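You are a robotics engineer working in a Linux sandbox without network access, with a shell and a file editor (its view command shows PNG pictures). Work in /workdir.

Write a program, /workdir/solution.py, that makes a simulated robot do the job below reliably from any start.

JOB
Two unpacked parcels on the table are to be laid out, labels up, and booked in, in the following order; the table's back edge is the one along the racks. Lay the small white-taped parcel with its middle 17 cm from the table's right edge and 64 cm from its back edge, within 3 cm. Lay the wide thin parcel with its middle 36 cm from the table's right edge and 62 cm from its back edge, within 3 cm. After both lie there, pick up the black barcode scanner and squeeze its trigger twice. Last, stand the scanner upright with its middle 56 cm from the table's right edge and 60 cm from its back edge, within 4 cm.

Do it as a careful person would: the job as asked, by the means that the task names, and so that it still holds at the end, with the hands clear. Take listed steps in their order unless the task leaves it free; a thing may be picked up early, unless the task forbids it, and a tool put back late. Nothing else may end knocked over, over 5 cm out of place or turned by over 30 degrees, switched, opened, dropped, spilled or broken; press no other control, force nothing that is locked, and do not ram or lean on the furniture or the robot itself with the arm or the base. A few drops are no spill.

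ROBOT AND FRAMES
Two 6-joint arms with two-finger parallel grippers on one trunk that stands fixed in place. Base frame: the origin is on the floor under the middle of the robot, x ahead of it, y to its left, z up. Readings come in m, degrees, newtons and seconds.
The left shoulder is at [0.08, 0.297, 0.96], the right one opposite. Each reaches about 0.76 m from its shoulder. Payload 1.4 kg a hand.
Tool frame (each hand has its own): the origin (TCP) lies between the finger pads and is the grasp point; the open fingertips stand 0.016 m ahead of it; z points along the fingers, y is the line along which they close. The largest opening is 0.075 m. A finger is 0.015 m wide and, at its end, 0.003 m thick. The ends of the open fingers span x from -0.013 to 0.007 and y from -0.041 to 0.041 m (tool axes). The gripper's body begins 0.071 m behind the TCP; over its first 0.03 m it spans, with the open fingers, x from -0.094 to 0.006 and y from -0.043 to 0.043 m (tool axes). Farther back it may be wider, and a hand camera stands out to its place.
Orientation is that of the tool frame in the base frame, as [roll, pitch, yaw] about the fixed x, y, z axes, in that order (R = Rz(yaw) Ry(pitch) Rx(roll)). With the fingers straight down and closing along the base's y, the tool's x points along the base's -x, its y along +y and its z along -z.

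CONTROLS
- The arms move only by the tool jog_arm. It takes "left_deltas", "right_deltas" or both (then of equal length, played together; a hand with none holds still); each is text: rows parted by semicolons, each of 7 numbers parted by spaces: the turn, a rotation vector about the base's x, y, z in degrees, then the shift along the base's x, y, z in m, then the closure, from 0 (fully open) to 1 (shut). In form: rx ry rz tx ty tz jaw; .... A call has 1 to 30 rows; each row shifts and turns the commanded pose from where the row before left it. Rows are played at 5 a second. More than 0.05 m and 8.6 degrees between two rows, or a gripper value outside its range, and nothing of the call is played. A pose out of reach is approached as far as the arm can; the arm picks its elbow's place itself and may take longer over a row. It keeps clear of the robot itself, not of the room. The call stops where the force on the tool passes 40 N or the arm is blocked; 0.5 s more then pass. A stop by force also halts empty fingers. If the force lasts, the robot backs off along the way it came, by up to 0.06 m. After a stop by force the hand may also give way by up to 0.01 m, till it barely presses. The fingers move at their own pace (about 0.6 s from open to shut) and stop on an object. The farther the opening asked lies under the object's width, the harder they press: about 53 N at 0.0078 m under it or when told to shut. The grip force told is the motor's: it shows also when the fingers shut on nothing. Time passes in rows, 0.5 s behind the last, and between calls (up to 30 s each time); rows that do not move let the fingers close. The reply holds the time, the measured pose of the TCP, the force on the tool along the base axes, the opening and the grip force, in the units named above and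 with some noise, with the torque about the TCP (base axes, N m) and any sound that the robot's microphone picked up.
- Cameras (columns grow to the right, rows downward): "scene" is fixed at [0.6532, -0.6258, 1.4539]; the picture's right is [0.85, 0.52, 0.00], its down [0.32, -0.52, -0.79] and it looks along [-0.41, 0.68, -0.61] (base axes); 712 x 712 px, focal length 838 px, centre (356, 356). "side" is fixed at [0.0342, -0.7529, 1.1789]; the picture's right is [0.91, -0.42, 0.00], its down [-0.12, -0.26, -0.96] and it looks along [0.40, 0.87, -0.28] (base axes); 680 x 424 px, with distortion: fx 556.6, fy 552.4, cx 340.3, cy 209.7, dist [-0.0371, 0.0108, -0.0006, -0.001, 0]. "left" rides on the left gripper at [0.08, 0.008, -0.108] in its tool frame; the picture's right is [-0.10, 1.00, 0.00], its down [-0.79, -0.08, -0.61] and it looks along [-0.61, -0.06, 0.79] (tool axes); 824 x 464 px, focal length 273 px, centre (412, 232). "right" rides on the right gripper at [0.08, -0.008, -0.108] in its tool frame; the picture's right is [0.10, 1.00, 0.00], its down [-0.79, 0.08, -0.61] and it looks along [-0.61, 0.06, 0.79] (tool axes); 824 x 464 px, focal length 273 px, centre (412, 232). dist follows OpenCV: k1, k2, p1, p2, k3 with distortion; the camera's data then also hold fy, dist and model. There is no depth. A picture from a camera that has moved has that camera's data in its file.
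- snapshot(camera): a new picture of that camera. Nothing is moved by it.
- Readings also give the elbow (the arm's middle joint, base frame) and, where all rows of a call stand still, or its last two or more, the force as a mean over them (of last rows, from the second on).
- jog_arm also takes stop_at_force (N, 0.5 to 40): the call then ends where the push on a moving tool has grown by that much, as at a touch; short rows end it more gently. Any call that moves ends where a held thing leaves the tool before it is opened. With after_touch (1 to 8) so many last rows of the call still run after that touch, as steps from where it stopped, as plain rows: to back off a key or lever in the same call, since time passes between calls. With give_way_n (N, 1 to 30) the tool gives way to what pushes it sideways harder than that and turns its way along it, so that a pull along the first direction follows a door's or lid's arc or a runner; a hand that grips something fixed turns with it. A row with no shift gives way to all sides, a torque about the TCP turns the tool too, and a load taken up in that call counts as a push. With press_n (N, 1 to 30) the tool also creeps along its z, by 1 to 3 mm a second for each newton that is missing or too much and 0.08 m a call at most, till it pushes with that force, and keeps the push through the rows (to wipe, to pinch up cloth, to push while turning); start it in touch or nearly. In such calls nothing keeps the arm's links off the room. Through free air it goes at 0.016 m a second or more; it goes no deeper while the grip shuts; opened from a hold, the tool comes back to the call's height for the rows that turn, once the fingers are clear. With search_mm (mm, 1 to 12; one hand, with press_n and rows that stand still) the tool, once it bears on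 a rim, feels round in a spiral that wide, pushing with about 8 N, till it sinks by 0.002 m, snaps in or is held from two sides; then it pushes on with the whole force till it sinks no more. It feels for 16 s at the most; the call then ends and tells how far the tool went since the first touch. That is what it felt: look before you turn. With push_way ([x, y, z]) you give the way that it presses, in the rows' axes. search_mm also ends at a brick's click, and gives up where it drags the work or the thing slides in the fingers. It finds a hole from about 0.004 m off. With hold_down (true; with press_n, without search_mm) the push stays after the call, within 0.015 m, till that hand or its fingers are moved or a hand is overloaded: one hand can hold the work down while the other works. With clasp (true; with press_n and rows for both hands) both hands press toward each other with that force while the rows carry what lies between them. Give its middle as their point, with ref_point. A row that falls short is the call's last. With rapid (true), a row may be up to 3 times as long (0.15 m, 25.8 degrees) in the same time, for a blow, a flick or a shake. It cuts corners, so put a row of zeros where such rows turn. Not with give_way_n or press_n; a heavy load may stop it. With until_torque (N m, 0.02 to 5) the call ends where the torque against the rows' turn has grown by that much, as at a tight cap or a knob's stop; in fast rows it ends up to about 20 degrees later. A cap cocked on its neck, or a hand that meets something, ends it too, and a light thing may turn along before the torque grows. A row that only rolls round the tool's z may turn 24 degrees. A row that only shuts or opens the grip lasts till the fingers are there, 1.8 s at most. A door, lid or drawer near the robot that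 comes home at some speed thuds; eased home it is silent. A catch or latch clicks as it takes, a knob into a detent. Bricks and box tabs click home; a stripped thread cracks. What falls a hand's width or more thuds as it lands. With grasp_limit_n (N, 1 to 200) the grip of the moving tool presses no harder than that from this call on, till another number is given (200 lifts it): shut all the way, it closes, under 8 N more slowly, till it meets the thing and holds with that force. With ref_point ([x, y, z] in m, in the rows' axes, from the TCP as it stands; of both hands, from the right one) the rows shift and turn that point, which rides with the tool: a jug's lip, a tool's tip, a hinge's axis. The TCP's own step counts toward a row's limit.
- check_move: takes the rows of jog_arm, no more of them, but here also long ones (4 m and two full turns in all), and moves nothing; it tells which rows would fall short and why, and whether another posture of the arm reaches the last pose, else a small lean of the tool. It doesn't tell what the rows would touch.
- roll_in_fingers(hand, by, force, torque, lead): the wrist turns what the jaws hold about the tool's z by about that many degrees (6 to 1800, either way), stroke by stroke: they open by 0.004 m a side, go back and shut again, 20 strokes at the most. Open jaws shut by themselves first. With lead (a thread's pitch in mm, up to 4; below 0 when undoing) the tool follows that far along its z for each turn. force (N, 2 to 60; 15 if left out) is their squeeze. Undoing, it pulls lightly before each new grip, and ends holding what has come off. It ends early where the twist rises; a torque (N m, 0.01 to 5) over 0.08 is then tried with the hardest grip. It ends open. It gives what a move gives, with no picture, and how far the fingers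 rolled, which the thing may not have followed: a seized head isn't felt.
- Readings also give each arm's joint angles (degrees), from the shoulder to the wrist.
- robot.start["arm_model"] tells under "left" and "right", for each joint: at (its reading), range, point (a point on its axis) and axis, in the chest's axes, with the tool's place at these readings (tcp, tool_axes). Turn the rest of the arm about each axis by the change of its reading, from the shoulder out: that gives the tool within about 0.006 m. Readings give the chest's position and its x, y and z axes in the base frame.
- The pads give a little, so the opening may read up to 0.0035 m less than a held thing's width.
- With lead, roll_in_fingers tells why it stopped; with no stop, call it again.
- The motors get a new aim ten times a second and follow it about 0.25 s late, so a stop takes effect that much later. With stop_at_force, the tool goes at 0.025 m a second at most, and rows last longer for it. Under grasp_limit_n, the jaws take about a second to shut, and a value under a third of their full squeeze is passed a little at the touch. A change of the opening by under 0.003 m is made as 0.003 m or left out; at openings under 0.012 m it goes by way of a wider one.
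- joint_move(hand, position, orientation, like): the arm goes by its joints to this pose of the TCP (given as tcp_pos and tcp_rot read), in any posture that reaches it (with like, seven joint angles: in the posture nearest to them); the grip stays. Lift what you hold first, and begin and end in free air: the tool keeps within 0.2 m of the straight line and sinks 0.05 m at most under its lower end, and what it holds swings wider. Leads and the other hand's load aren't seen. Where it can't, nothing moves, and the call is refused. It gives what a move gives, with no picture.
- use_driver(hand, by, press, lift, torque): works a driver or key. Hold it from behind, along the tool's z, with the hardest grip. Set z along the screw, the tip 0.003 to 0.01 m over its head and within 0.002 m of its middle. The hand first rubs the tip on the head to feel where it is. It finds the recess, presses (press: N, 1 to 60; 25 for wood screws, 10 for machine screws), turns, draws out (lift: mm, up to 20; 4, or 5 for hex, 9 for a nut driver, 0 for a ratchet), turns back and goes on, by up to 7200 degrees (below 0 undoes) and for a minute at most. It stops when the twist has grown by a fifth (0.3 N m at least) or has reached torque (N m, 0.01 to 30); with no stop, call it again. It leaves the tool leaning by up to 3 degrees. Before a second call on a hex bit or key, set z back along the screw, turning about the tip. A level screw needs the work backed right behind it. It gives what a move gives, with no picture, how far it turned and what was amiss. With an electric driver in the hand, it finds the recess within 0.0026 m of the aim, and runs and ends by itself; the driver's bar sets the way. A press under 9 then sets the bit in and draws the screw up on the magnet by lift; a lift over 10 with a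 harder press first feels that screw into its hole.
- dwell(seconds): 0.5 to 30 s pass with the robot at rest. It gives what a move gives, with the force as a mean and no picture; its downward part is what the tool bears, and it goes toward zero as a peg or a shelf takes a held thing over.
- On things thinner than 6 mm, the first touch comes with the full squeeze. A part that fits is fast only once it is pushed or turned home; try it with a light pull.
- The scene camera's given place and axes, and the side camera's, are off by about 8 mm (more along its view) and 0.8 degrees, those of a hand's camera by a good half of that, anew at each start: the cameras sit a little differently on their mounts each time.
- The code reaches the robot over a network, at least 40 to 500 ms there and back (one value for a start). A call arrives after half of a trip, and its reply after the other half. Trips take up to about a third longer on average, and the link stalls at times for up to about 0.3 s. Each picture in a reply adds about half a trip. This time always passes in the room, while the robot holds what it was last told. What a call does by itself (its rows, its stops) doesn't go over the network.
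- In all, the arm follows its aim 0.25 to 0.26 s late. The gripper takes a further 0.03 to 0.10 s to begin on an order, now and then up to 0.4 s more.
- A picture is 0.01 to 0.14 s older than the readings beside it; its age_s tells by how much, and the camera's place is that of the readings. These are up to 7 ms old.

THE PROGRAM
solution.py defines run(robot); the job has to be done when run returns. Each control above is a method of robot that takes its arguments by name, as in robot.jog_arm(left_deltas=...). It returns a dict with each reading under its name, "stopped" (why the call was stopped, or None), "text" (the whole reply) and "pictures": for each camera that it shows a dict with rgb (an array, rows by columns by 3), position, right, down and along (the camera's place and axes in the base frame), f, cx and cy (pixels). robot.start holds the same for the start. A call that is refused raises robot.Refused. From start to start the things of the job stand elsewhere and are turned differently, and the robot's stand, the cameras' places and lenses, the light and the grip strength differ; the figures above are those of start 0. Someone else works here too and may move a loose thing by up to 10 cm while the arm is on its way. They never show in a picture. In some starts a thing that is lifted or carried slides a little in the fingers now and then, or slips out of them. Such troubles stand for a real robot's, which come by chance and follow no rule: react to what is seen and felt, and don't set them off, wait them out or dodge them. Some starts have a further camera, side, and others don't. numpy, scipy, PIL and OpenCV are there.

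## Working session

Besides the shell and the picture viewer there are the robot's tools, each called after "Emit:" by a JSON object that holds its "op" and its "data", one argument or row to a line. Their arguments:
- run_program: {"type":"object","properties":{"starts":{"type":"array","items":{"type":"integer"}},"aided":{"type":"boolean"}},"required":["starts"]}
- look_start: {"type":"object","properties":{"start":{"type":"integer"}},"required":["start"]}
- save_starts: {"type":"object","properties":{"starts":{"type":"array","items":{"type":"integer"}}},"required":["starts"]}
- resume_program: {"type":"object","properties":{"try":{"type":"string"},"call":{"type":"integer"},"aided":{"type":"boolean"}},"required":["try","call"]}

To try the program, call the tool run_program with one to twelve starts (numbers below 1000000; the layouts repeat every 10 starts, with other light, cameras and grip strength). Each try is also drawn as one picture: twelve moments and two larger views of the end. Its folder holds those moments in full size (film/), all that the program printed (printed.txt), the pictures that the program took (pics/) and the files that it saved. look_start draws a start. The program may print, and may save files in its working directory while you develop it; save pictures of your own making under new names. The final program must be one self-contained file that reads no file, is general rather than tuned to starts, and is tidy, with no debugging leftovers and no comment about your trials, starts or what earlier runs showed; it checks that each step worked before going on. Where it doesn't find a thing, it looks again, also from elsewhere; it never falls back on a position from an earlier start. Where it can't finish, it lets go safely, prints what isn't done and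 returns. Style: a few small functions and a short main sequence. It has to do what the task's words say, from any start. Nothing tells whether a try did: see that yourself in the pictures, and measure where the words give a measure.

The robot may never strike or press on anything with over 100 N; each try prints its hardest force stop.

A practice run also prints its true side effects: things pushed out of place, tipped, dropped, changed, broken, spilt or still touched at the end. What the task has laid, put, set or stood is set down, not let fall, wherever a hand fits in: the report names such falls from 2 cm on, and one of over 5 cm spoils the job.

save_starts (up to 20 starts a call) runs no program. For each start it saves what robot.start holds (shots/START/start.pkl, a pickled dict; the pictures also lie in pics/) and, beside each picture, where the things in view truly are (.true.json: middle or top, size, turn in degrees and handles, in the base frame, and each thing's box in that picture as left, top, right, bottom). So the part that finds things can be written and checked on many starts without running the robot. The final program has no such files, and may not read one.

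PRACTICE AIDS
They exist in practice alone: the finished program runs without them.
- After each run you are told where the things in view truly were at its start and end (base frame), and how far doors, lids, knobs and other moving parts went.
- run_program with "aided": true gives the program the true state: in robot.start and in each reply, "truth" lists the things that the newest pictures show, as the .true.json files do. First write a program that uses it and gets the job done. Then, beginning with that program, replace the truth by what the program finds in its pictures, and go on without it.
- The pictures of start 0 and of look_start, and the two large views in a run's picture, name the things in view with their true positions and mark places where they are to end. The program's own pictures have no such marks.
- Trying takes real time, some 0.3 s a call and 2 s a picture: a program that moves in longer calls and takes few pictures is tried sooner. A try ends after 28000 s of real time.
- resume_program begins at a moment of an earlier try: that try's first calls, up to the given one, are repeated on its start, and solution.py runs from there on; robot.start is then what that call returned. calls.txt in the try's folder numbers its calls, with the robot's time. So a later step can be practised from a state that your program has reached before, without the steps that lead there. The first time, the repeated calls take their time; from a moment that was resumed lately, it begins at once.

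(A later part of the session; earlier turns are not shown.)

Emit:
{"op": "run_program", "data": {
  "starts": [3],
  "aided": true
}}

```text
start 3: the program ran to its end; ended at 56 s after 44 calls; force stops 0; side effects: none; picture: runs/004_start3/film.png
truly, at the start (base frame, m): slim white-taped parcel middle [0.548, -0.072, 0.777], turned 0.0 degrees; sorting table middle [0.774, 0.22, 0.375], turned -90.0 degrees; thin flat parcel middle [0.46, 0.068, 0.772], turned 0.0 degrees; barcode scanner middle [0.555, 0.222, 0.846], turned -178.0 degrees; barcode scanner trigger middle [0.554, 0.255, 0.875], turned to -0.0 degrees (shut 0.0, open 12.0)
truly, at the end (base frame, m): slim white-taped parcel middle [0.548, -0.072, 0.777], turned 0.0 degrees; sorting table middle [0.774, 0.22, 0.375], turned -90.0 degrees; thin flat parcel middle [0.46, 0.068, 0.772], turned 0.0 degrees; barcode scanner middle [0.555, 0.222, 0.846], turned -178.0 degrees; barcode scanner trigger middle [0.554, 0.255, 0.875], turned to -0.0 degrees (shut 0.0, open 12.0); woven sack middle [0.886, 0.252, 1.113]
truly, parts that move: barcode scanner trigger turns from 0 (shut) to 12 (open) degrees: -0 at the start, -0 to -0 on the way, -0 at the end
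g [ 0.2 -1.  -0.3  0.5  0.3  0.4] [5.4, 1.4, -1.0] None
2 1 28.4 err [ -0.8   0.5 -10.2] q [-18.7  21.5  91.2  28.3  87.4  -3.2] lag [ 0.1 -0.9 -0.6  0.5  0.3  0.4] [-3.0, -1.5, -4.0] None
2 1 29.3 err [ -0.2   0.5 -10.2] q [-18.7  21.5  90.3  29.1  87.4  -3.2] lag [ 0.1 -1.  -0.5  0.6  0.3  0.4] [1.0, 0.4, -1.5] None
2 -1 30.2 err [ 0.3  0.4 -5.8] q [-18.7  21.5  90.3  28.9  87.4  -3.2] lag [ 0.1 -0.9  0.3 -0.1  0.3  0.4] [3.8, 1.5, -0.2] None
2 -1 31.2 err [ 0.8  0.5 -3.1] q [-18.7  21.5  90.7  28.4  87.4  -3.2] lag [ 0.1 -0.7  0.6 -0.4  0.3  0.4] [3.8, 2.0, 0.4] None
2 -1 32.1 err [ 0.5  0.5 -2.7] q [-18.7  21.5  91.5  27.6  87.4  -3.2] lag [ 0.1 -0.6  0.5 -0.5  0.3  0.4] [3.8, 1.5, 1.1] None
2 -1 33.0 err [ 0.4  0.7 -1.3] q [-18.7  21.5  92.2  26.7  87.4  -3.2] lag [ 0.1 -0.5  0.6 -0.5  0.3  0.4] [2.5, 1.2, 1.9] None
wait 34.8 err [ 0.4  0.6 -1.4] q [-18.7  21.5  92.2  26.7  87.4  -3.2] lag [ 0.1 -0.5  0.6 -0.5  0.3  0.4] [3.5, 1.3, 0.6] None
up 35.9 err [ -0.2   0.  -10.7] q [-18.7  21.   83.4  36.6  87.4  -3.1] lag [ 0.1 -0.9 -0.8  0.7  0.3  0.3] [0.6, 0.8, -2.5] None
wait 37.6 err [ -0.1   0.1 -10.5] q [-18.7  21.   83.4  36.6  87.4  -3.1] lag [ 0.1 -0.9 -0.8  0.7  0.3  0.3] [0.3, 0.2, -1.8] None
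down 38.8 err [1.5 0.5 3.4] q [-18.7  21.1  92.1  26.6  87.4  -3.1] lag [ 0.1 -0.1  0.7 -0.4  0.3  0.3] [2.3, 2.5, 1.8] None
wait 40.5 err [0.8 0.5 1.9] q [-18.7  21.1  92.3  26.6  87.4  -3.1] lag [ 0.1 -0.1  0.5 -0.4  0.3  0.3] [1.5, 0.8, 0.3] None
up 41.6 err [ 0.5  0.2 -9.1] q [-18.6  21.   83.1  36.8  87.4  -3.1] lag [-0.  -0.9 -0.5  0.5  0.3  0.3] [-2.7, -1.5, -3.5] None
wait 43.3 err [ 0.7  0.  -8.8] q [-18.6  21.   83.1  36.7  87.5  -3.1] lag [-0.  -0.9 -0.5  0.6  0.2  0.3] [-0.9, 0.3, -2.4] None
down 44.5 err [1.2 0.4 2.5] q [-18.7  21.1  92.3  26.5  87.4  -3.1] lag [ 0.1 -0.1  0.5 -0.3  0.3  0.3] [3.1, 1.4, 2.8] None
wait 46.2 err [1.1 0.3 2.2] q [-18.7  21.1  92.3  26.5  87.4  -3.1] lag [ 0.1 -0.1  0.5 -0.3  0.3  0.3] [2.0, 1.0, 2.0] None
slow up 49.1 err [ 0.7  0.2 -9.4] q [-18.7  20.9  83.3  36.6  87.5  -3.1] lag [ 0.1 -0.8 -0.7  0.7  0.2  0.3] [-0.4, -0.7, -1.5] None
wait 50.8 err [ 0.8  0.2 -9.3] q [-18.7  20.9  83.3  36.6  87.5  -3.1] lag [ 0.1 -0.8 -0.7  0.7  0.2  0.3] [0.0, 0.9, -1.6] None
slow down 53.8 err [0.9 0.6 2.4] q [-18.7  21.   92.3  26.6  87.4  -3.1] lag [ 0.1  0.   0.5 -0.4  0.3  0.3] [1.7, 0.9, 1.0] None
wait 55.5 err [0.9 0.5 2.3] q [-18.7  21.   92.3  26.6  87.4  -3.1] lag [ 0.1  0.   0.5 -0.4  0.3  0.3] [1.4, 0.5, 2.4] None
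```

```bash
cd /workdir; cat runs/004_start3/printed.txt | head -24
```

```text
go 3.5 err [-3.2 -2.2  1.3] q [-18.3  20.4  93.1  26.8  88.1  -2.6] lag [-0.3  0.6 -0.3 -0.6 -0.4 -0.2] [-1.3, -0.7, 0.2] None
wait 4.4 err [-2.6 -2.3  1.8] q [-18.4  20.4  93.1  26.7  88.   -2.6] lag [-0.2  0.6 -0.3 -0.5 -0.3 -0.2] [-4.6, -2.0, -0.4] None
wait 5.3 err [-2.6 -2.2  1.8] q [-18.4  20.4  93.1  26.7  88.   -2.6] lag [-0.2  0.6 -0.3 -0.5 -0.3 -0.2] [-4.2, -1.5, -0.8] None
wait 6.4 err [-2.6 -2.2  1.9] q [-18.4  20.4  93.1  26.7  88.   -2.6] lag [-0.2  0.6 -0.3 -0.5 -0.3 -0.2] [-2.7, -1.8, -1.0] None
wait 7.3 err [-2.5 -2.1  1.9] q [-18.4  20.4  93.1  26.7  88.   -2.6] lag [-0.2  0.6 -0.3 -0.5 -0.3 -0.2] [-3.1, -2.3, -1.7] None
0 1 8.2 err [-2.4 -2.1  0.2] q [-18.2  21.4  92.2  26.6  88.   -2.6] lag [-0.3  0.5 -0.6 -0.1 -0.2 -0. ] [-9.6, -2.8, -2.2] None
0 1 9.1 err [-0.7 -0.1  2. ] q [-18.2  22.2  90.9  26.6  88.   -2.6] lag [-0.1  0.5 -0.4  0.3 -0.1  0.1] [-6.2, -2.1, -0.6] None
0 1 10.1 err [0.  0.6 2.2] q [-18.1  23.1  89.6  26.8  88.   -2.5] lag [-0.   0.4 -0.3  0.4  0.   0.1] [-5.3, -1.5, -1.4] None
0 1 11.0 err [-0.2  1.3  2.8] q [-18.1  24.   88.4  27.1  88.1  -2.5] lag [ 0.2  0.4 -0.3  0.5  0.   0.3] [-6.3, -1.5, -2.6] None
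0 -1 11.9 err [1.9 1.5 0.6] q [-18.1  23.9  88.8  27.2  88.   -2.6] lag [-0.  -0.4  0.5  0.   0.   0.2] [6.8, 2.4, 1.2] None
0 -1 12.8 err [ 0.2  0.3 -6.4] q [-18.2  23.6  90.2  27.1  88.   -2.6] lag [-0.1 -0.9  0.3 -0.2 -0.1  0.1] [5.2, 2.4, 1.2] None
0 -1 13.8 err [ 0.9  0.  -5.5] q [-18.3  22.9  91.1  26.9  88.   -2.6] lag [-0.2 -1.   0.5 -0.3 -0.2 -0. ] [4.5, 2.3, 0.5] None
0 -1 14.7 err [ 0.8 -0.7 -5.6] q [-18.4  22.   92.2  26.6  88.   -2.6] lag [-0.2 -1.   0.6 -0.4 -0.3 -0.2] [9.5, 2.7, 2.0] None
wait 16.4 err [ 0.3 -0.9 -6.1] q [-18.4  22.   92.4  26.6  88.   -2.6] lag [-0.2 -1.   0.4 -0.4 -0.3 -0.2] [5.0, 1.0, 1.0] None
1 1 17.4 err [-0.5 -1.4 -6.1] q [-18.9  22.   92.4  26.6  87.6  -2.9] lag [-0.3 -0.7 -0.  -0.2 -0.3 -0.3] [2.2, -0.5, 0.1] None
1 1 18.3 err [-1.6 -2.8 -6. ] q [-19.3  22.   92.4  26.6  87.3  -3.2] lag [-0.4 -0.4 -0.4 -0.1 -0.3 -0.4] [0.0, -0.7, -0.1] None
1 1 19.2 err [-1.7 -2.4 -4.7] q [-19.9  22.   92.1  26.6  87.   -3.6] lag [-0.3 -0.1 -0.6  0.  -0.3 -0.4] [0.9, -0.1, 0.3] None
1 1 20.2 err [-0.7 -1.3 -0.8] q [-20.5  22.   91.5  26.6  86.6  -4.1] lag [-0.2  0.2 -0.4  0.2 -0.3 -0.3] [-3.0, -3.2, -1.4] None
1 -1 21.1 err [ 0.2  1.  -0.8] q [-20.3  22.   91.6  26.6  86.7  -4. ] lag [ 0.1 -0.1 -0.1  0.1 -0.   0. ] [3.0, 1.6, -0.7] None
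1 -1 22.0 err [ 0.7  2.5 -0.9] q [-19.9  22.   91.6  26.6  86.8  -3.9] lag [ 0.2 -0.4  0.4 -0.1  0.2  0.3] [1.2, 1.2, 0.1] None
1 -1 22.9 err [ 1.   1.4 -2.5] q [-19.3  22.   91.9  26.6  87.1  -3.6] lag [ 0.1 -0.7  0.5 -0.2  0.2  0.4] [2.8, 1.6, 1.1] None
1 -1 23.9 err [-0.4  1.3 -6. ] q [-18.8  21.9  92.5  26.5  87.4  -3.2] lag [ 0.2 -0.9  0.3 -0.3  0.3  0.4] [4.8, 1.7, -0.2] None
wait 25.6 err [-0.4  1.2 -6.1] q [-18.8  21.9  92.5  26.5  87.3  -3.2] lag [ 0.2 -0.9  0.3 -0.3  0.4  0.4] [4.0, 2.6, -0.3] None
2 1 26.5 err [-0.9  0.7 -9.2] q [-18.8  21.8  92.5  26.6  87.4  -3.2] lag [ 0.2 -0.9 -0.4  0.5  0.3  0.4] [0.5, 0.5, -2.9] None
```

```bash
mkdir -p /workdir/src; cd /workdir; cat > src/a_geom.py <<'E'
import cv2
import numpy as np
from scipy.ndimage import map_coordinates
from scipy.spatial.transform import Rotation

UP = np.array([0.0, 0.0, 1.0])


class Trouble(Exception):
    """A step that cannot be finished."""


# ---------------------------------------------------------------- geometry

def turn(vector):
    return Rotation.from_rotvec(vector).as_matrix()


def turn_vector(matrix):
    return Rotation.from_matrix(matrix).as_rotvec()


def wrap(angle, period=2 * np.pi):
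    return (angle + period / 2) % period - period / 2


def heading(vector):
    return np.arctan2(vector[1], vector[0])


def frame(position=(0, 0, 0), axes=np.eye(3)):
    pose = np.eye(4)
    pose[:3, :3], pose[:3, 3] = axes, position
    return pose


def nudge(step):
    """The pose of a shift (first three numbers) and a rotation vector (last three)."""
    return frame(step[:3], turn(step[3:]))


def difference(pose):
    return np.r_[pose[:3, 3], turn_vector(pose[:3, :3])]


def apply(pose, points):
    return np.asarray(points) @ pose[:3, :3].T + pose[:3, 3]


def shifted(pose, shift):
    return frame(pose[:3, 3] + shift, pose[:3, :3])


def tool_pose(position, azimuth, tilt):
    """Jaws level, fingers leaning from straight down by tilt (degrees) toward azimuth."""
    return frame(position, turn(UP * azimuth) @ turn([0, np.pi - np.radians(tilt), 0]))


def box(low, high):
    return np.array([[x, y, z] for x in (low[0], high[0]) for y in (low[1], high[1])
                     for z in (low[2], high[2])], float)

E
cat > src/c_arm.py <<'E'

# ---------------------------------------------------------------- arms

JOINTS = [0, 1, 3, 4, 5, 6]
STIFFNESS = np.array([80.0, 80.0, 80.0, 10.0, 10.0, 10.0])
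SLACK = np.radians([0.2, 0.55, 0.42, 0.38, 0.24, 0.28])
OPENING = 0.075


class Arm:
    """One arm. Poses are those of the real fingers: the reading times self.error."""

    def __init__(self, robot, side):
        self.robot, self.side = robot, side
        model = robot.start["arm_model"][side]
        chest = frame(robot.start["chest position"], np.transpose(robot.start["chest axes"]))
        self.zero = np.radians(model["at"])[JOINTS]
        self.low, self.high = np.radians(model["range"])[JOINTS].T
        self.points = apply(chest, model["point"])[JOINTS]
        axes = np.array(model["axis"])[JOINTS] @ chest[:3, :3].T
        self.axes = axes / np.linalg.norm(axes, axis=1, keepdims=True)
        self.crosses = [np.cross(np.eye(3), axis) for axis in self.axes]
        self.tool = chest @ frame(model["tcp"], turn(turn_vector(np.transpose(model["tool_axes"]))))
        self.error = np.eye(4)
        self.read(robot.start)
        self.aim, self.way, self.spring, self.jaw = self.q, np.zeros(6), np.zeros(6), 0.0

    def read(self, reply):
        axes = Rotation.from_euler("xyz", reply[self.side + "_tcp_rot"], degrees=True).as_matrix()
        self.reading = frame(reply[self.side + "_tcp_pos"], axes)
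        self.opening = reply[self.side + "_opening"]
        self.q = np.radians(reply[self.side + "_joint angles"])[JOINTS]

    @property
    def pose(self):
        return self.reading @ self.error

    def forward(self, q):
        """The tool's pose, its Jacobian and the joints' places at these angles."""
        pose, places, axes = np.eye(4), [], []
        for point, axis, cross, angle in zip(self.points, self.axes, self.crosses, q - self.zero):
            places.append(apply(pose, point))
            axes.append(pose[:3, :3] @ axis)
            spin = np.eye(3) + np.sin(angle) * cross + (1 - np.cos(angle)) * cross @ cross
            pose = pose @ frame(point - spin @ point, spin)
        pose, places = pose @ self.tool, np.array(places)
        return pose, np.hstack([np.cross(axes, pose[:3, 3] - places), axes]).T, places

    def solve(self, pose, q=None):
        """Joint angles for a pose of the fingers, or None if it is out of reach."""
        goal, q = pose @ np.linalg.inv(self.error), self.zero if q is None else q
        weight = np.array([1, 1, 1, 0.2, 0.2, 0.2])
        for _ in range(25):
            now, jacobian, _ = self.forward(q)
            miss = weight * np.r_[goal[:3, 3] - now[:3, 3], turn_vector(goal[:3, :3] @ now[:3, :3].T)]
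            if np.abs(miss).max() < 1e-4:
                return q
            jacobian = weight[:, None] * jacobian
            step = jacobian.T @ np.linalg.solve(jacobian @ jacobian.T + 1e-5 * np.eye(6), miss)
            q = np.clip(q + step * min(1, 0.5 / np.abs(step).max()), self.low, self.high)
        return None

    def follow(self, path, forces=None, **options):
        """Play joint angles, one set a row, allowing for friction, sag and a push on the work."""
        sag = self.aim - self.q - self.way * SLACK - self.spring
        last, rows, before = self.forward(self.aim)[0], [], self.q
        for k, q in enumerate(path):
            moving = np.abs(q - before) > np.radians(0.12)
            self.way, before = np.where(moving, np.sign(q - before), self.way), np.where(moving, q, before)
            self.spring = np.zeros(6) if forces is None else self.forward(q)[1][:3].T @ forces[k] / STIFFNESS
            self.aim = np.clip(q + sag + self.way * SLACK + self.spring, self.low, self.high)
            pose = self.forward(self.aim)[0]
            row = np.r_[np.degrees(turn_vector(pose[:3, :3] @ last[:3, :3].T)), pose[:3, 3] - last[:3, 3]]
            parts = int(max(np.linalg.norm(row[:3]) / 8, np.linalg.norm(row[3:]) / 0.045)) + 1
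            rows += [np.r_[row / parts, self.jaw]] * parts
            last = pose
        return self.play(rows, **options)

    def play(self, rows, **options):
        for first in range(0, len(rows), 30):
            text = "; ".join(" ".join(f"{v:.5f}" for v in row) for row in rows[first:first + 30])
            reply = self.robot.jog_arm(**{self.side + "_deltas": text}, **options)
            self.read(reply)
            if reply["stopped"]:
                self.aim, self.way, self.spring = self.q, np.zeros(6), np.zeros(6)
                break
        return reply

    def line(self, goal, step=0.03, start=None, q=None):
        """Joint angles along an eased straight line to goal, or None if part of it is out of reach."""
        start, q, path = self.pose if start is None else start, self.q if q is None else q, []
        shift, spin = goal[:3, 3] - start[:3, 3], turn_vector(goal[:3, :3] @ start[:3, :3].T)
        for share in eased(max(np.linalg.norm(shift), 0.25 * np.linalg.norm(spin)) / step):
            q = self.solve(frame(start[:3, 3] + share * shift, turn(share * spin) @ start[:3, :3]), q)
            if q is None:
                return None
            path.append(q)
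        return path

    def move(self, goal, step=0.03, within=0.004):
        """Go straight to goal and correct what the soft joints leave over."""
        for _ in range(4):
            path = self.line(goal, step)
            if path is None:
                raise Trouble(f"the {self.side} arm cannot reach that far")
            self.follow(path)
            if np.linalg.norm(self.pose[:3, 3] - goal[:3, 3]) < within:
                break

    def grip(self, opening, rows=4, **options):
        self.jaw = 1 - opening / OPENING
        return self.play([np.r_[np.zeros(6), self.jaw]] * rows, **options)


def eased(steps):
    count = int(1.5 * steps) + 1
    return (1 - np.cos(np.pi * np.arange(1, count + 1) / count)) / 2

E
cat > exp4.py <<'E'
import pickle
np.set_printoptions(precision=4,suppress=True,linewidth=200)
def run(robot):
    L=Arm(robot,'left');Rr=Arm(robot,'right');T={}
    L.error=nudge(np.r_[0,0,0,np.radians([0.8,2.6,4.6])])
    def look(c='scene'):
        rep=robot.snapshot(camera=c);T.update({o['name']:o for o in rep['truth']});return rep
    look()
    def show(n,a,name):
        look();o=T[name];print(n,a.pose[:3,3],'->',o['centre'],o['yaw'],o['tilt'],'open',a.opening)
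    for name,arm,tilt,N,d in(('slim white-taped parcel',Rr,25,7,[0,-0.17]),('thin flat parcel',Rr,30,8,[0.1,-0.125])):
        o=T[name];s=np.array(o['centre']);s[2]=o['foot_top_z'][1]+0.016
        az=heading(s+np.r_[d,0]/2-arm.points[0]);arm.jaw=1
        arm.move(tool_pose(s+[0,0,0.08],az,tilt));arm.move(tool_pose(s+[0,0,0.01],az,tilt),within=0.002)
        F=np.array([0,0,-N]);q=arm.solve(tool_pose(s,az,tilt),arm.q)
        rep=arm.follow([q]*6,[F*k/6 for k in range(1,7)]);show('press',arm,name);print(rep['right_contact_force'],np.degrees(arm.aim-arm.q),np.degrees(arm.spring))
        p0=arm.pose;u=np.r_[d,0]/np.linalg.norm(d);F2=F+u*0.65*(N+1.5)
        rep=arm.follow([arm.q]*4,[F+(F2-F)*k/4 for k in range(1,5)]);show('load',arm,name)
        for k in range(1,5):
            path=arm.line(shifted(p0,np.r_[d,0]*k/4),0.012);rep=arm.follow(path,[F2]*len(path));show('drag',arm,name)
            print('   ',rep['right_contact_force'],(arm.pose[:3,3]-shifted(p0,np.r_[d,0]*k/4)[:3,3])*1000,np.degrees(arm.aim-arm.q),np.degrees(arm.spring))
        J=arm.forward(arm.q)[1]
        arm.spring=arm.aim-arm.q-arm.way*SLACK;Fe=np.linalg.lstsq(J[:3].T/STIFFNESS[:,None],arm.spring,rcond=None)[0];print('Fe',Fe)
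        arm.follow([arm.q]*8,[Fe*(1-k/8)*[1-k/8,1-k/8,1] for k in range(1,9)]);show('unload',arm,name)
        arm.move(shifted(arm.pose,[0,0,0.06]));show('lift',arm,name)
    Rr.move(tool_pose([0.3,-0.3,0.98],0,10))
    name='barcode scanner';c=np.array(T[name]['centre'])
    for tilt,h in((82,0.087),(72,0.075)):
        c[2]=0.75+h;az=heading(c-L.points[0]);u=np.array([np.cos(az),np.sin(az),0])
        L.move(tool_pose(c-0.09*u+[0,0,0.08],az,60));L.move(tool_pose(c-0.07*u,az,tilt),within=0.002);look('left')
        for back in(0.04,0.025,0.015,0.005,0,-0.005):
            L.move(tool_pose(c-back*u,az,tilt),0.01,0.002);show(f'{tilt} {back}',L,name)
            if T[name]['tilt']>2: break
        look('left');look('side')
        L.move(tool_pose(c-0.07*u,az,tilt),0.01)
E
cat src/a_geom.py src/c_arm.py exp4.py > solution.py
```

```text
(no output)
```

Emit:
{"op": "run_program", "data": {
  "starts": [3],
  "aided": true
}}

```text
start 3: the program crashed; ended at 49 s after 44 calls; force stops 0; side effects: none; picture: runs/005_start3/film.png
truly, at the start (base frame, m): slim white-taped parcel middle [0.548, -0.072, 0.777], turned 0.0 degrees; sorting table middle [0.774, 0.22, 0.375], turned -90.0 degrees; thin flat parcel middle [0.46, 0.068, 0.772], turned 0.0 degrees; barcode scanner middle [0.555, 0.222, 0.846], turned -178.0 degrees; barcode scanner trigger middle [0.554, 0.255, 0.875], turned to -0.0 degrees (shut 0.0, open 12.0)
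truly, at the end (base frame, m): slim white-taped parcel middle [0.548, -0.147, 0.777], turned 0.0 degrees; sorting table middle [0.774, 0.22, 0.375], turned -90.0 degrees; thin flat parcel middle [0.46, 0.068, 0.772], turned 0.0 degrees; barcode scanner middle [0.555, 0.222, 0.846], turned -178.0 degrees
truly, parts that move: barcode scanner trigger turns from 0 (shut) to 12 (open) degrees: -0 at the start, -0 to -0 on the way, -0 at the end
-1.4  0. ] [-1.5641  2.2925  1.9533  3.8524  3.0362 -1.1269] [-1.9245  2.5905  1.8549  4.5636  5.072  -1.3436]
drag [ 0.5281 -0.225   0.8078] -> [0.548, -0.147, 0.777] 0.0 0 open 0.0
    [-3.9, 0.5, 2.7] [-18.3 -24.7 -16.5] [-0.0359  1.4774  0.2444  0.5077  0.5948 -0.2306] [-1.9245  2.4933  1.7374  3.9155  5.2721 -1.3436]
drag [ 0.5401 -0.2457  0.8053] -> [0.548, -0.147, 0.777] 0.0 0 open 0.0
    [0.4, 1.5, -1.8] [ -6.3  -2.9 -19. ] [-0.1083 -0.8425  0.0082 -0.2719 -0.3474 -0.2706] [-1.9245  2.411   1.6108  3.2152  5.4439 -1.3433]
Fe [-0.3434  0.0677  1.3223]
unload [ 0.5401 -0.2466  0.8054] -> [0.548, -0.147, 0.777] 0.0 0 open 0.0
lift [ 0.5389 -0.2468  0.8631] -> [0.548, -0.147, 0.777] 0.0 0 open 0.0
press [0.4577 0.0632 0.877 ] -> [0.46, 0.068, 0.772] 0.0 0 open 0.0
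[2.2, 1.8, 0.2] [  2.8789  29.3499  29.2239 -49.5142   0.2479  -1.6842] [ 0.      2.999   1.8244  3.7155 -0.2878 -0.0006]
load [0.477  0.0385 0.8771] -> [0.46, 0.068, 0.772] 0.0 0 open 0.0
drag [0.4888 0.0412 0.8897] -> [0.46, 0.068, 0.772] 0.0 0 open 0.0
    [-2.2, -0.5, -0.3] [ 6.1   9.25 12.7 ] [  1.1229  27.5757  32.5278 -50.6773  -0.4541  -3.5458] [-2.377   2.964   1.8889  3.6915  5.7469 -1.5561]
drag [0.4974 0.0058 0.8737] -> [0.46, 0.068, 0.772] 0.0 0 open 0.0
    [4.6, 4.1, 0.7] [-10.3   5.1  -3.3] [  0.3057  28.2651  30.603  -50.8133   0.008   -4.7778] [-2.377   2.9449  1.7954  3.0409  5.8702 -1.5561]
drag [ 0.5292 -0.019   0.8739] -> [0.46, 0.068, 0.772] 0.0 0 open 0.0
    [-4.0, -2.5, -0.2] [-3.5  11.55 -3.1 ] [ -0.5879  29.1462  29.1059 -49.3502   0.6681  -6.0836] [-2.377   2.9431  1.7072  2.3831  5.9632 -1.5561]
drag [ 0.5597 -0.0471  0.87  ] -> [0.46, 0.068, 0.772] 0.0 0 open 0.0
    [-11.2, -5.1, -1.4] [ 2.  14.7 -7. ] [ -1.7404  27.8379  29.4515 -47.8965   0.595   -7.273 ] [-2.377   2.9587  1.6286  1.7289  6.0265 -1.5561]
Fe [  65.6024   35.0126 -105.1719]
unload [ 0.5821 -0.0297  0.8823] -> [0.46, 0.068, 0.772] 0.0 0 open 0.0
Traceback (most recent call last):
  File "solution.py", line 205, in run
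    arm.move(shifted(arm.pose,[0,0,0.06]));show('lift',arm,name)
    ~~~~~~~~^^^^^^^^^^^^^^^^^^^^^^^^^^^^^^
  File "solution.py", line 167, in move
    raise Trouble(f"the {self.side} arm cannot reach that far")
<run_path>.Trouble: the right arm cannot reach that far
```

```bash
cd /workdir; head -16 runs/005_start3/printed.txt
```

```text
press [ 0.5464 -0.0728  0.8243] -> [0.548, -0.072, 0.777] 0.0 0 open 0.0
[-1.2, 0.6, 9.5] [-0.1155  3.3141  1.745   1.5648 -0.1075 -0.1135] [ 0.      2.6001  1.5344  2.4425 -0.1785 -0.0004]
load [ 0.5461 -0.077   0.8235] -> [0.548, -0.072, 0.777] 0.0 0 open 0.0
drag [ 0.5487 -0.1181  0.8247] -> [0.55, -0.11, 0.777] -1.0 0 open 0.0
    [5.3, 6.5, 6.0] [ 2.3 -2.8  0.4] [-1.7135  2.2065  2.3731  3.9264  3.0385 -1.3766] [-1.9244  2.7008  1.9575  5.1498  4.852  -1.3436]
drag [ 0.5476 -0.1592  0.8243] -> [0.548, -0.147, 0.777] 0.0 0 open 0.0
    [2.8, 5.2, 7.7] [ 1.2 -1.4  0. ] [-1.5641  2.2925  1.9533  3.8524  3.0362 -1.1269] [-1.9245  2.5905  1.8549  4.5636  5.072  -1.3436]
drag [ 0.5281 -0.225   0.8078] -> [0.548, -0.147, 0.777] 0.0 0 open 0.0
    [-3.9, 0.5, 2.7] [-18.3 -24.7 -16.5] [-0.0359  1.4774  0.2444  0.5077  0.5948 -0.2306] [-1.9245  2.4933  1.7374  3.9155  5.2721 -1.3436]
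drag [ 0.5401 -0.2457  0.8053] -> [0.548, -0.147, 0.777] 0.0 0 open 0.0
    [0.4, 1.5, -1.8] [ -6.3  -2.9 -19. ] [-0.1083 -0.8425  0.0082 -0.2719 -0.3474 -0.2706] [-1.9245  2.411   1.6108  3.2152  5.4439 -1.3433]
Fe [-0.3434  0.0677  1.3223]
unload [ 0.5401 -0.2466  0.8054] -> [0.548, -0.147, 0.777] 0.0 0 open 0.0
lift [ 0.5389 -0.2468  0.8631] -> [0.548, -0.147, 0.777] 0.0 0 open 0.0
press [0.4577 0.0632 0.877 ] -> [0.46, 0.068, 0.772] 0.0 0 open 0.0
[2.2, 1.8, 0.2] [  2.8789  29.3499  29.2239 -49.5142   0.2479  -1.6842] [ 0.      2.999   1.8244  3.7155 -0.2878 -0.0006]
```

View /workdir/runs/005_start3/film.png

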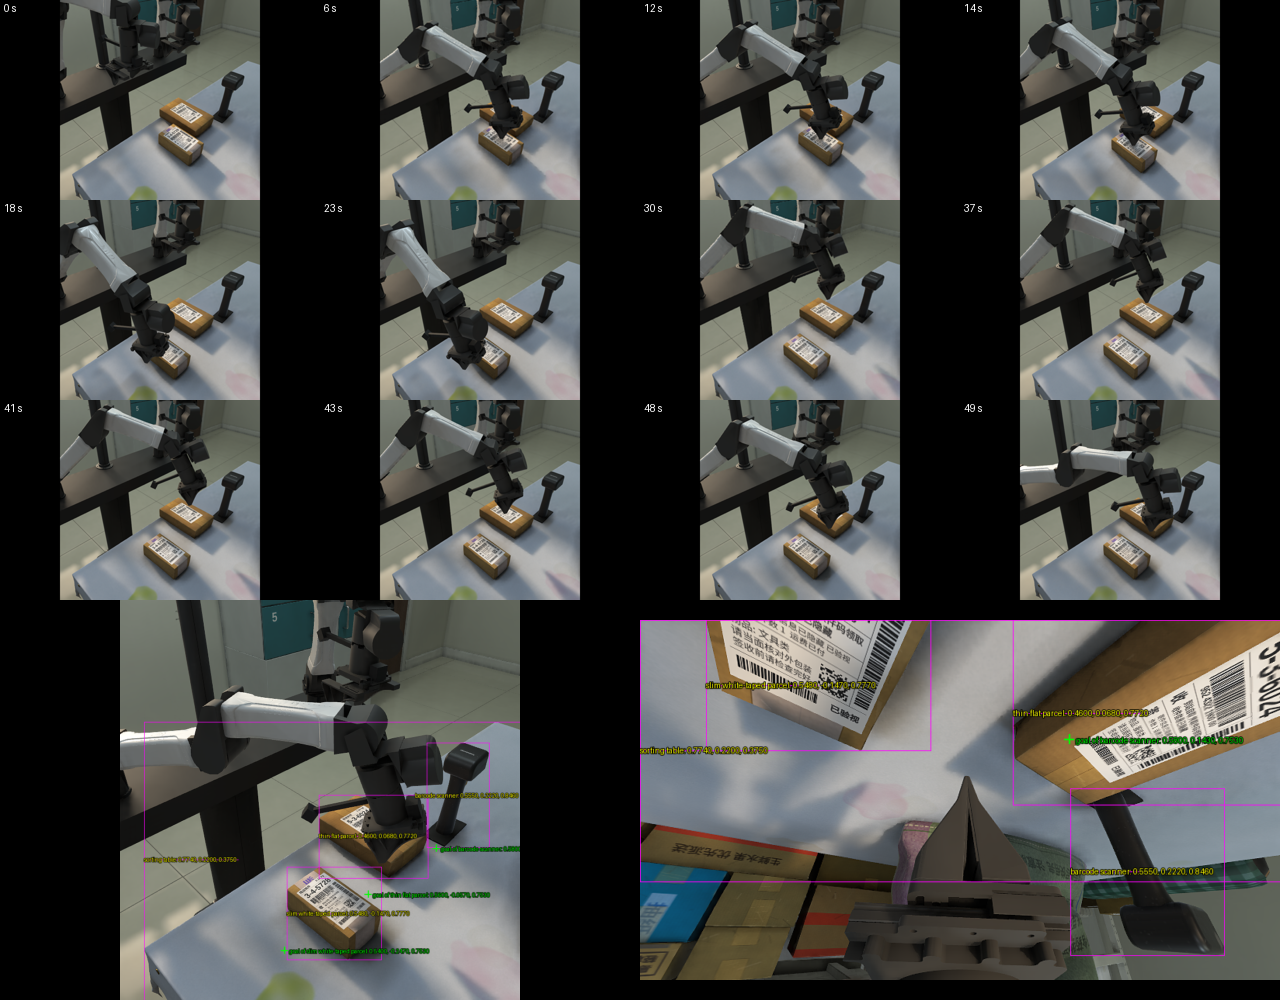

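```bash
cd /workdir; ls; cat src/a_geom.py src/c_arm.py; cat exp4.py
```

```text
exp1.py
exp2.py
exp3.py
exp4.py
explib.py
feas.py
fit0.py
kin.py
m1.pkl
m1.py
m2.py
mont.py
pics
runs
shots
solution.py
src
start0
view
import cv2
import numpy as np
from scipy.ndimage import map_coordinates
from scipy.spatial.transform import Rotation

UP = np.array([0.0, 0.0, 1.0])


class Trouble(Exception):
    """A step that cannot be finished."""


# ---------------------------------------------------------------- geometry

def turn(vector):
    return Rotation.from_rotvec(vector).as_matrix()


def turn_vector(matrix):
    return Rotation.from_matrix(matrix).as_rotvec()


def wrap(angle, period=2 * np.pi):
    return (angle + period / 2) % period - period / 2


def heading(vector):
    return np.arctan2(vector[1], vector[0])


def frame(position=(0, 0, 0), axes=np.eye(3)):
    pose = np.eye(4)
    pose[:3, :3], pose[:3, 3] = axes, position
    return pose


def nudge(step):
    """The pose of a shift (first three numbers) and a rotation vector (last three)."""
    return frame(step[:3], turn(step[3:]))


def difference(pose):
    return np.r_[pose[:3, 3], turn_vector(pose[:3, :3])]


def apply(pose, points):
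    return np.asarray(points) @ pose[:3, :3].T + pose[:3, 3]


def shifted(pose, shift):
    return frame(pose[:3, 3] + shift, pose[:3, :3])


def tool_pose(position, azimuth, tilt):
    """Jaws level, fingers leaning from straight down by tilt (degrees) toward azimuth."""
    return frame(position, turn(UP * azimuth) @ turn([0, np.pi - np.radians(tilt), 0]))


def box(low, high):
    return np.array([[x, y, z] for x in (low[0], high[0]) for y in (low[1], high[1])
                     for z in (low[2], high[2])], float)


# ---------------------------------------------------------------- arms

JOINTS = [0, 1, 3, 4, 5, 6]
STIFFNESS = np.array([80.0, 80.0, 80.0, 10.0, 10.0, 10.0])
SLACK = np.radians([0.2, 0.55, 0.42, 0.38, 0.24, 0.28])
OPENING = 0.075


class Arm:
    """One arm. Poses are those of the real fingers: the reading times self.error."""

    def __init__(self, robot, side):
        self.robot, self.side = robot, side
        model = robot.start["arm_model"][side]
        chest = frame(robot.start["chest position"], np.transpose(robot.start["chest axes"]))
        self.zero = np.radians(model["at"])[JOINTS]
        self.low, self.high = np.radians(model["range"])[JOINTS].T
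        self.points = apply(chest, model["point"])[JOINTS]
        axes = np.array(model["axis"])[JOINTS] @ chest[:3, :3].T
        self.axes = axes / np.linalg.norm(axes, axis=1, keepdims=True)
        self.crosses = [np.cross(np.eye(3), axis) for axis in self.axes]
        self.tool = chest @ frame(model["tcp"], turn(turn_vector(np.transpose(model["tool_axes"]))))
        self.error = np.eye(4)
        self.read(robot.start)
        self.aim, self.way, self.spring, self.jaw = self.q, np.zeros(6), np.zeros(6), 0.0

    def read(self, reply):
        axes = Rotation.from_euler("xyz", reply[self.side + "_tcp_rot"], degrees=True).as_matrix()
        self.reading = frame(reply[self.side + "_tcp_pos"], axes)
        self.opening = reply[self.side + "_opening"]
        self.q = np.radians(reply[self.side + "_joint angles"])[JOINTS]

    @property
    def pose(self):
        return self.reading @ self.error

    def forward(self, q):
        """The tool's pose, its Jacobian and the joints' places at these angles."""
        pose, places, axes = np.eye(4), [], []
        for point, axis, cross, angle in zip(self.points, self.axes, self.crosses, q - self.zero):
            places.append(apply(pose, point))
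            axes.append(pose[:3, :3] @ axis)
            spin = np.eye(3) + np.sin(angle) * cross + (1 - np.cos(angle)) * cross @ cross
            pose = pose @ frame(point - spin @ point, spin)
        pose, places = pose @ self.tool, np.array(places)
        return pose, np.hstack([np.cross(axes, pose[:3, 3] - places), axes]).T, places

    def solve(self, pose, q=None):
        """Joint angles for a pose of the fingers, or None if it is out of reach."""
        goal, q = pose @ np.linalg.inv(self.error), self.zero if q is None else q
        weight = np.array([1, 1, 1, 0.2, 0.2, 0.2])
        for _ in range(25):
            now, jacobian, _ = self.forward(q)
            miss = weight * np.r_[goal[:3, 3] - now[:3, 3], turn_vector(goal[:3, :3] @ now[:3, :3].T)]
            if np.abs(miss).max() < 1e-4:
                return q
            jacobian = weight[:, None] * jacobian
            step = jacobian.T @ np.linalg.solve(jacobian @ jacobian.T + 1e-5 * np.eye(6), miss)
            q = np.clip(q + step * min(1, 0.5 / np.abs(step).max()), self.low, self.high)
        return None

    def follow(self, path, forces=None, **options):
        """Play joint angles, one set a row, allowing for friction, sag and a push on the work."""
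        sag = self.aim - self.q - self.way * SLACK - self.spring
        last, rows, before = self.forward(self.aim)[0], [], self.q
        for k, q in enumerate(path):
            moving = np.abs(q - before) > np.radians(0.12)
            self.way, before = np.where(moving, np.sign(q - before), self.way), np.where(moving, q, before)
            self.spring = np.zeros(6) if forces is None else self.forward(q)[1][:3].T @ forces[k] / STIFFNESS
            self.aim = np.clip(q + sag + self.way * SLACK + self.spring, self.low, self.high)
            pose = self.forward(self.aim)[0]
            row = np.r_[np.degrees(turn_vector(pose[:3, :3] @ last[:3, :3].T)), pose[:3, 3] - last[:3, 3]]
            parts = int(max(np.linalg.norm(row[:3]) / 8, np.linalg.norm(row[3:]) / 0.045)) + 1
            rows += [np.r_[row / parts, self.jaw]] * parts
            last = pose
        return self.play(rows, **options)

    def play(self, rows, **options):
        for first in range(0, len(rows), 30):
            text = "; ".join(" ".join(f"{v:.5f}" for v in row) for row in rows[first:first + 30])
            reply = self.robot.jog_arm(**{self.side + "_deltas": text}, **options)
            self.read(reply)
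            if reply["stopped"]:
                self.aim, self.way, self.spring = self.q, np.zeros(6), np.zeros(6)
                break
        return reply

    def line(self, goal, step=0.03, start=None, q=None):
        """Joint angles along an eased straight line to goal, or None if part of it is out of reach."""
        start, q, path = self.pose if start is None else start, self.q if q is None else q, []
        shift, spin = goal[:3, 3] - start[:3, 3], turn_vector(goal[:3, :3] @ start[:3, :3].T)
        for share in eased(max(np.linalg.norm(shift), 0.25 * np.linalg.norm(spin)) / step):
            q = self.solve(frame(start[:3, 3] + share * shift, turn(share * spin) @ start[:3, :3]), q)
            if q is None:
                return None
            path.append(q)
        return path

    def move(self, goal, step=0.03, within=0.004):
        """Go straight to goal and correct what the soft joints leave over."""
        for _ in range(4):
            path = self.line(goal, step)
            if path is None:
                raise Trouble(f"the {self.side} arm cannot reach that far")
            self.follow(path)
            if np.linalg.norm(self.pose[:3, 3] - goal[:3, 3]) < within:
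                break

    def grip(self, opening, rows=4, **options):
        self.jaw = 1 - opening / OPENING
        return self.play([np.r_[np.zeros(6), self.jaw]] * rows, **options)


def eased(steps):
    count = int(1.5 * steps) + 1
    return (1 - np.cos(np.pi * np.arange(1, count + 1) / count)) / 2

import pickle
np.set_printoptions(precision=4,suppress=True,linewidth=200)
def run(robot):
    L=Arm(robot,'left');Rr=Arm(robot,'right');T={}
    L.error=nudge(np.r_[0,0,0,np.radians([0.8,2.6,4.6])])
    def look(c='scene'):
        rep=robot.snapshot(camera=c);T.update({o['name']:o for o in rep['truth']});return rep
    look()
    def show(n,a,name):
        look();o=T[name];print(n,a.pose[:3,3],'->',o['centre'],o['yaw'],o['tilt'],'open',a.opening)
    for name,arm,tilt,N,d in(('slim white-taped parcel',Rr,25,7,[0,-0.17]),('thin flat parcel',Rr,30,8,[0.1,-0.125])):
        o=T[name];s=np.array(o['centre']);s[2]=o['foot_top_z'][1]+0.016
        az=heading(s+np.r_[d,0]/2-arm.points[0]);arm.jaw=1
        arm.move(tool_pose(s+[0,0,0.08],az,tilt));arm.move(tool_pose(s+[0,0,0.01],az,tilt),within=0.002)
        F=np.array([0,0,-N]);q=arm.solve(tool_pose(s,az,tilt),arm.q)
        rep=arm.follow([q]*6,[F*k/6 for k in range(1,7)]);show('press',arm,name);print(rep['right_contact_force'],np.degrees(arm.aim-arm.q),np.degrees(arm.spring))
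        p0=arm.pose;u=np.r_[d,0]/np.linalg.norm(d);F2=F+u*0.65*(N+1.5)
        rep=arm.follow([arm.q]*4,[F+(F2-F)*k/4 for k in range(1,5)]);show('load',arm,name)
        for k in range(1,5):
            path=arm.line(shifted(p0,np.r_[d,0]*k/4),0.012);rep=arm.follow(path,[F2]*len(path));show('drag',arm,name)
            print('   ',rep['right_contact_force'],(arm.pose[:3,3]-shifted(p0,np.r_[d,0]*k/4)[:3,3])*1000,np.degrees(arm.aim-arm.q),np.degrees(arm.spring))
        J=arm.forward(arm.q)[1]
        arm.spring=arm.aim-arm.q-arm.way*SLACK;Fe=np.linalg.lstsq(J[:3].T/STIFFNESS[:,None],arm.spring,rcond=None)[0];print('Fe',Fe)
        arm.follow([arm.q]*8,[Fe*(1-k/8)*[1-k/8,1-k/8,1] for k in range(1,9)]);show('unload',arm,name)
        arm.move(shifted(arm.pose,[0,0,0.06]));show('lift',arm,name)
    Rr.move(tool_pose([0.3,-0.3,0.98],0,10))
    name='barcode scanner';c=np.array(T[name]['centre'])
    for tilt,h in((82,0.087),(72,0.075)):
        c[2]=0.75+h;az=heading(c-L.points[0]);u=np.array([np.cos(az),np.sin(az),0])
        L.move(tool_pose(c-0.09*u+[0,0,0.08],az,60));L.move(tool_pose(c-0.07*u,az,tilt),within=0.002);look('left')
        for back in(0.04,0.025,0.015,0.005,0,-0.005):
            L.move(tool_pose(c-back*u,az,tilt),0.01,0.002);show(f'{tilt} {back}',L,name)
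            if T[name]['tilt']>2: break
        look('left');look('side')
        L.move(tool_pose(c-0.07*u,az,tilt),0.01)
```

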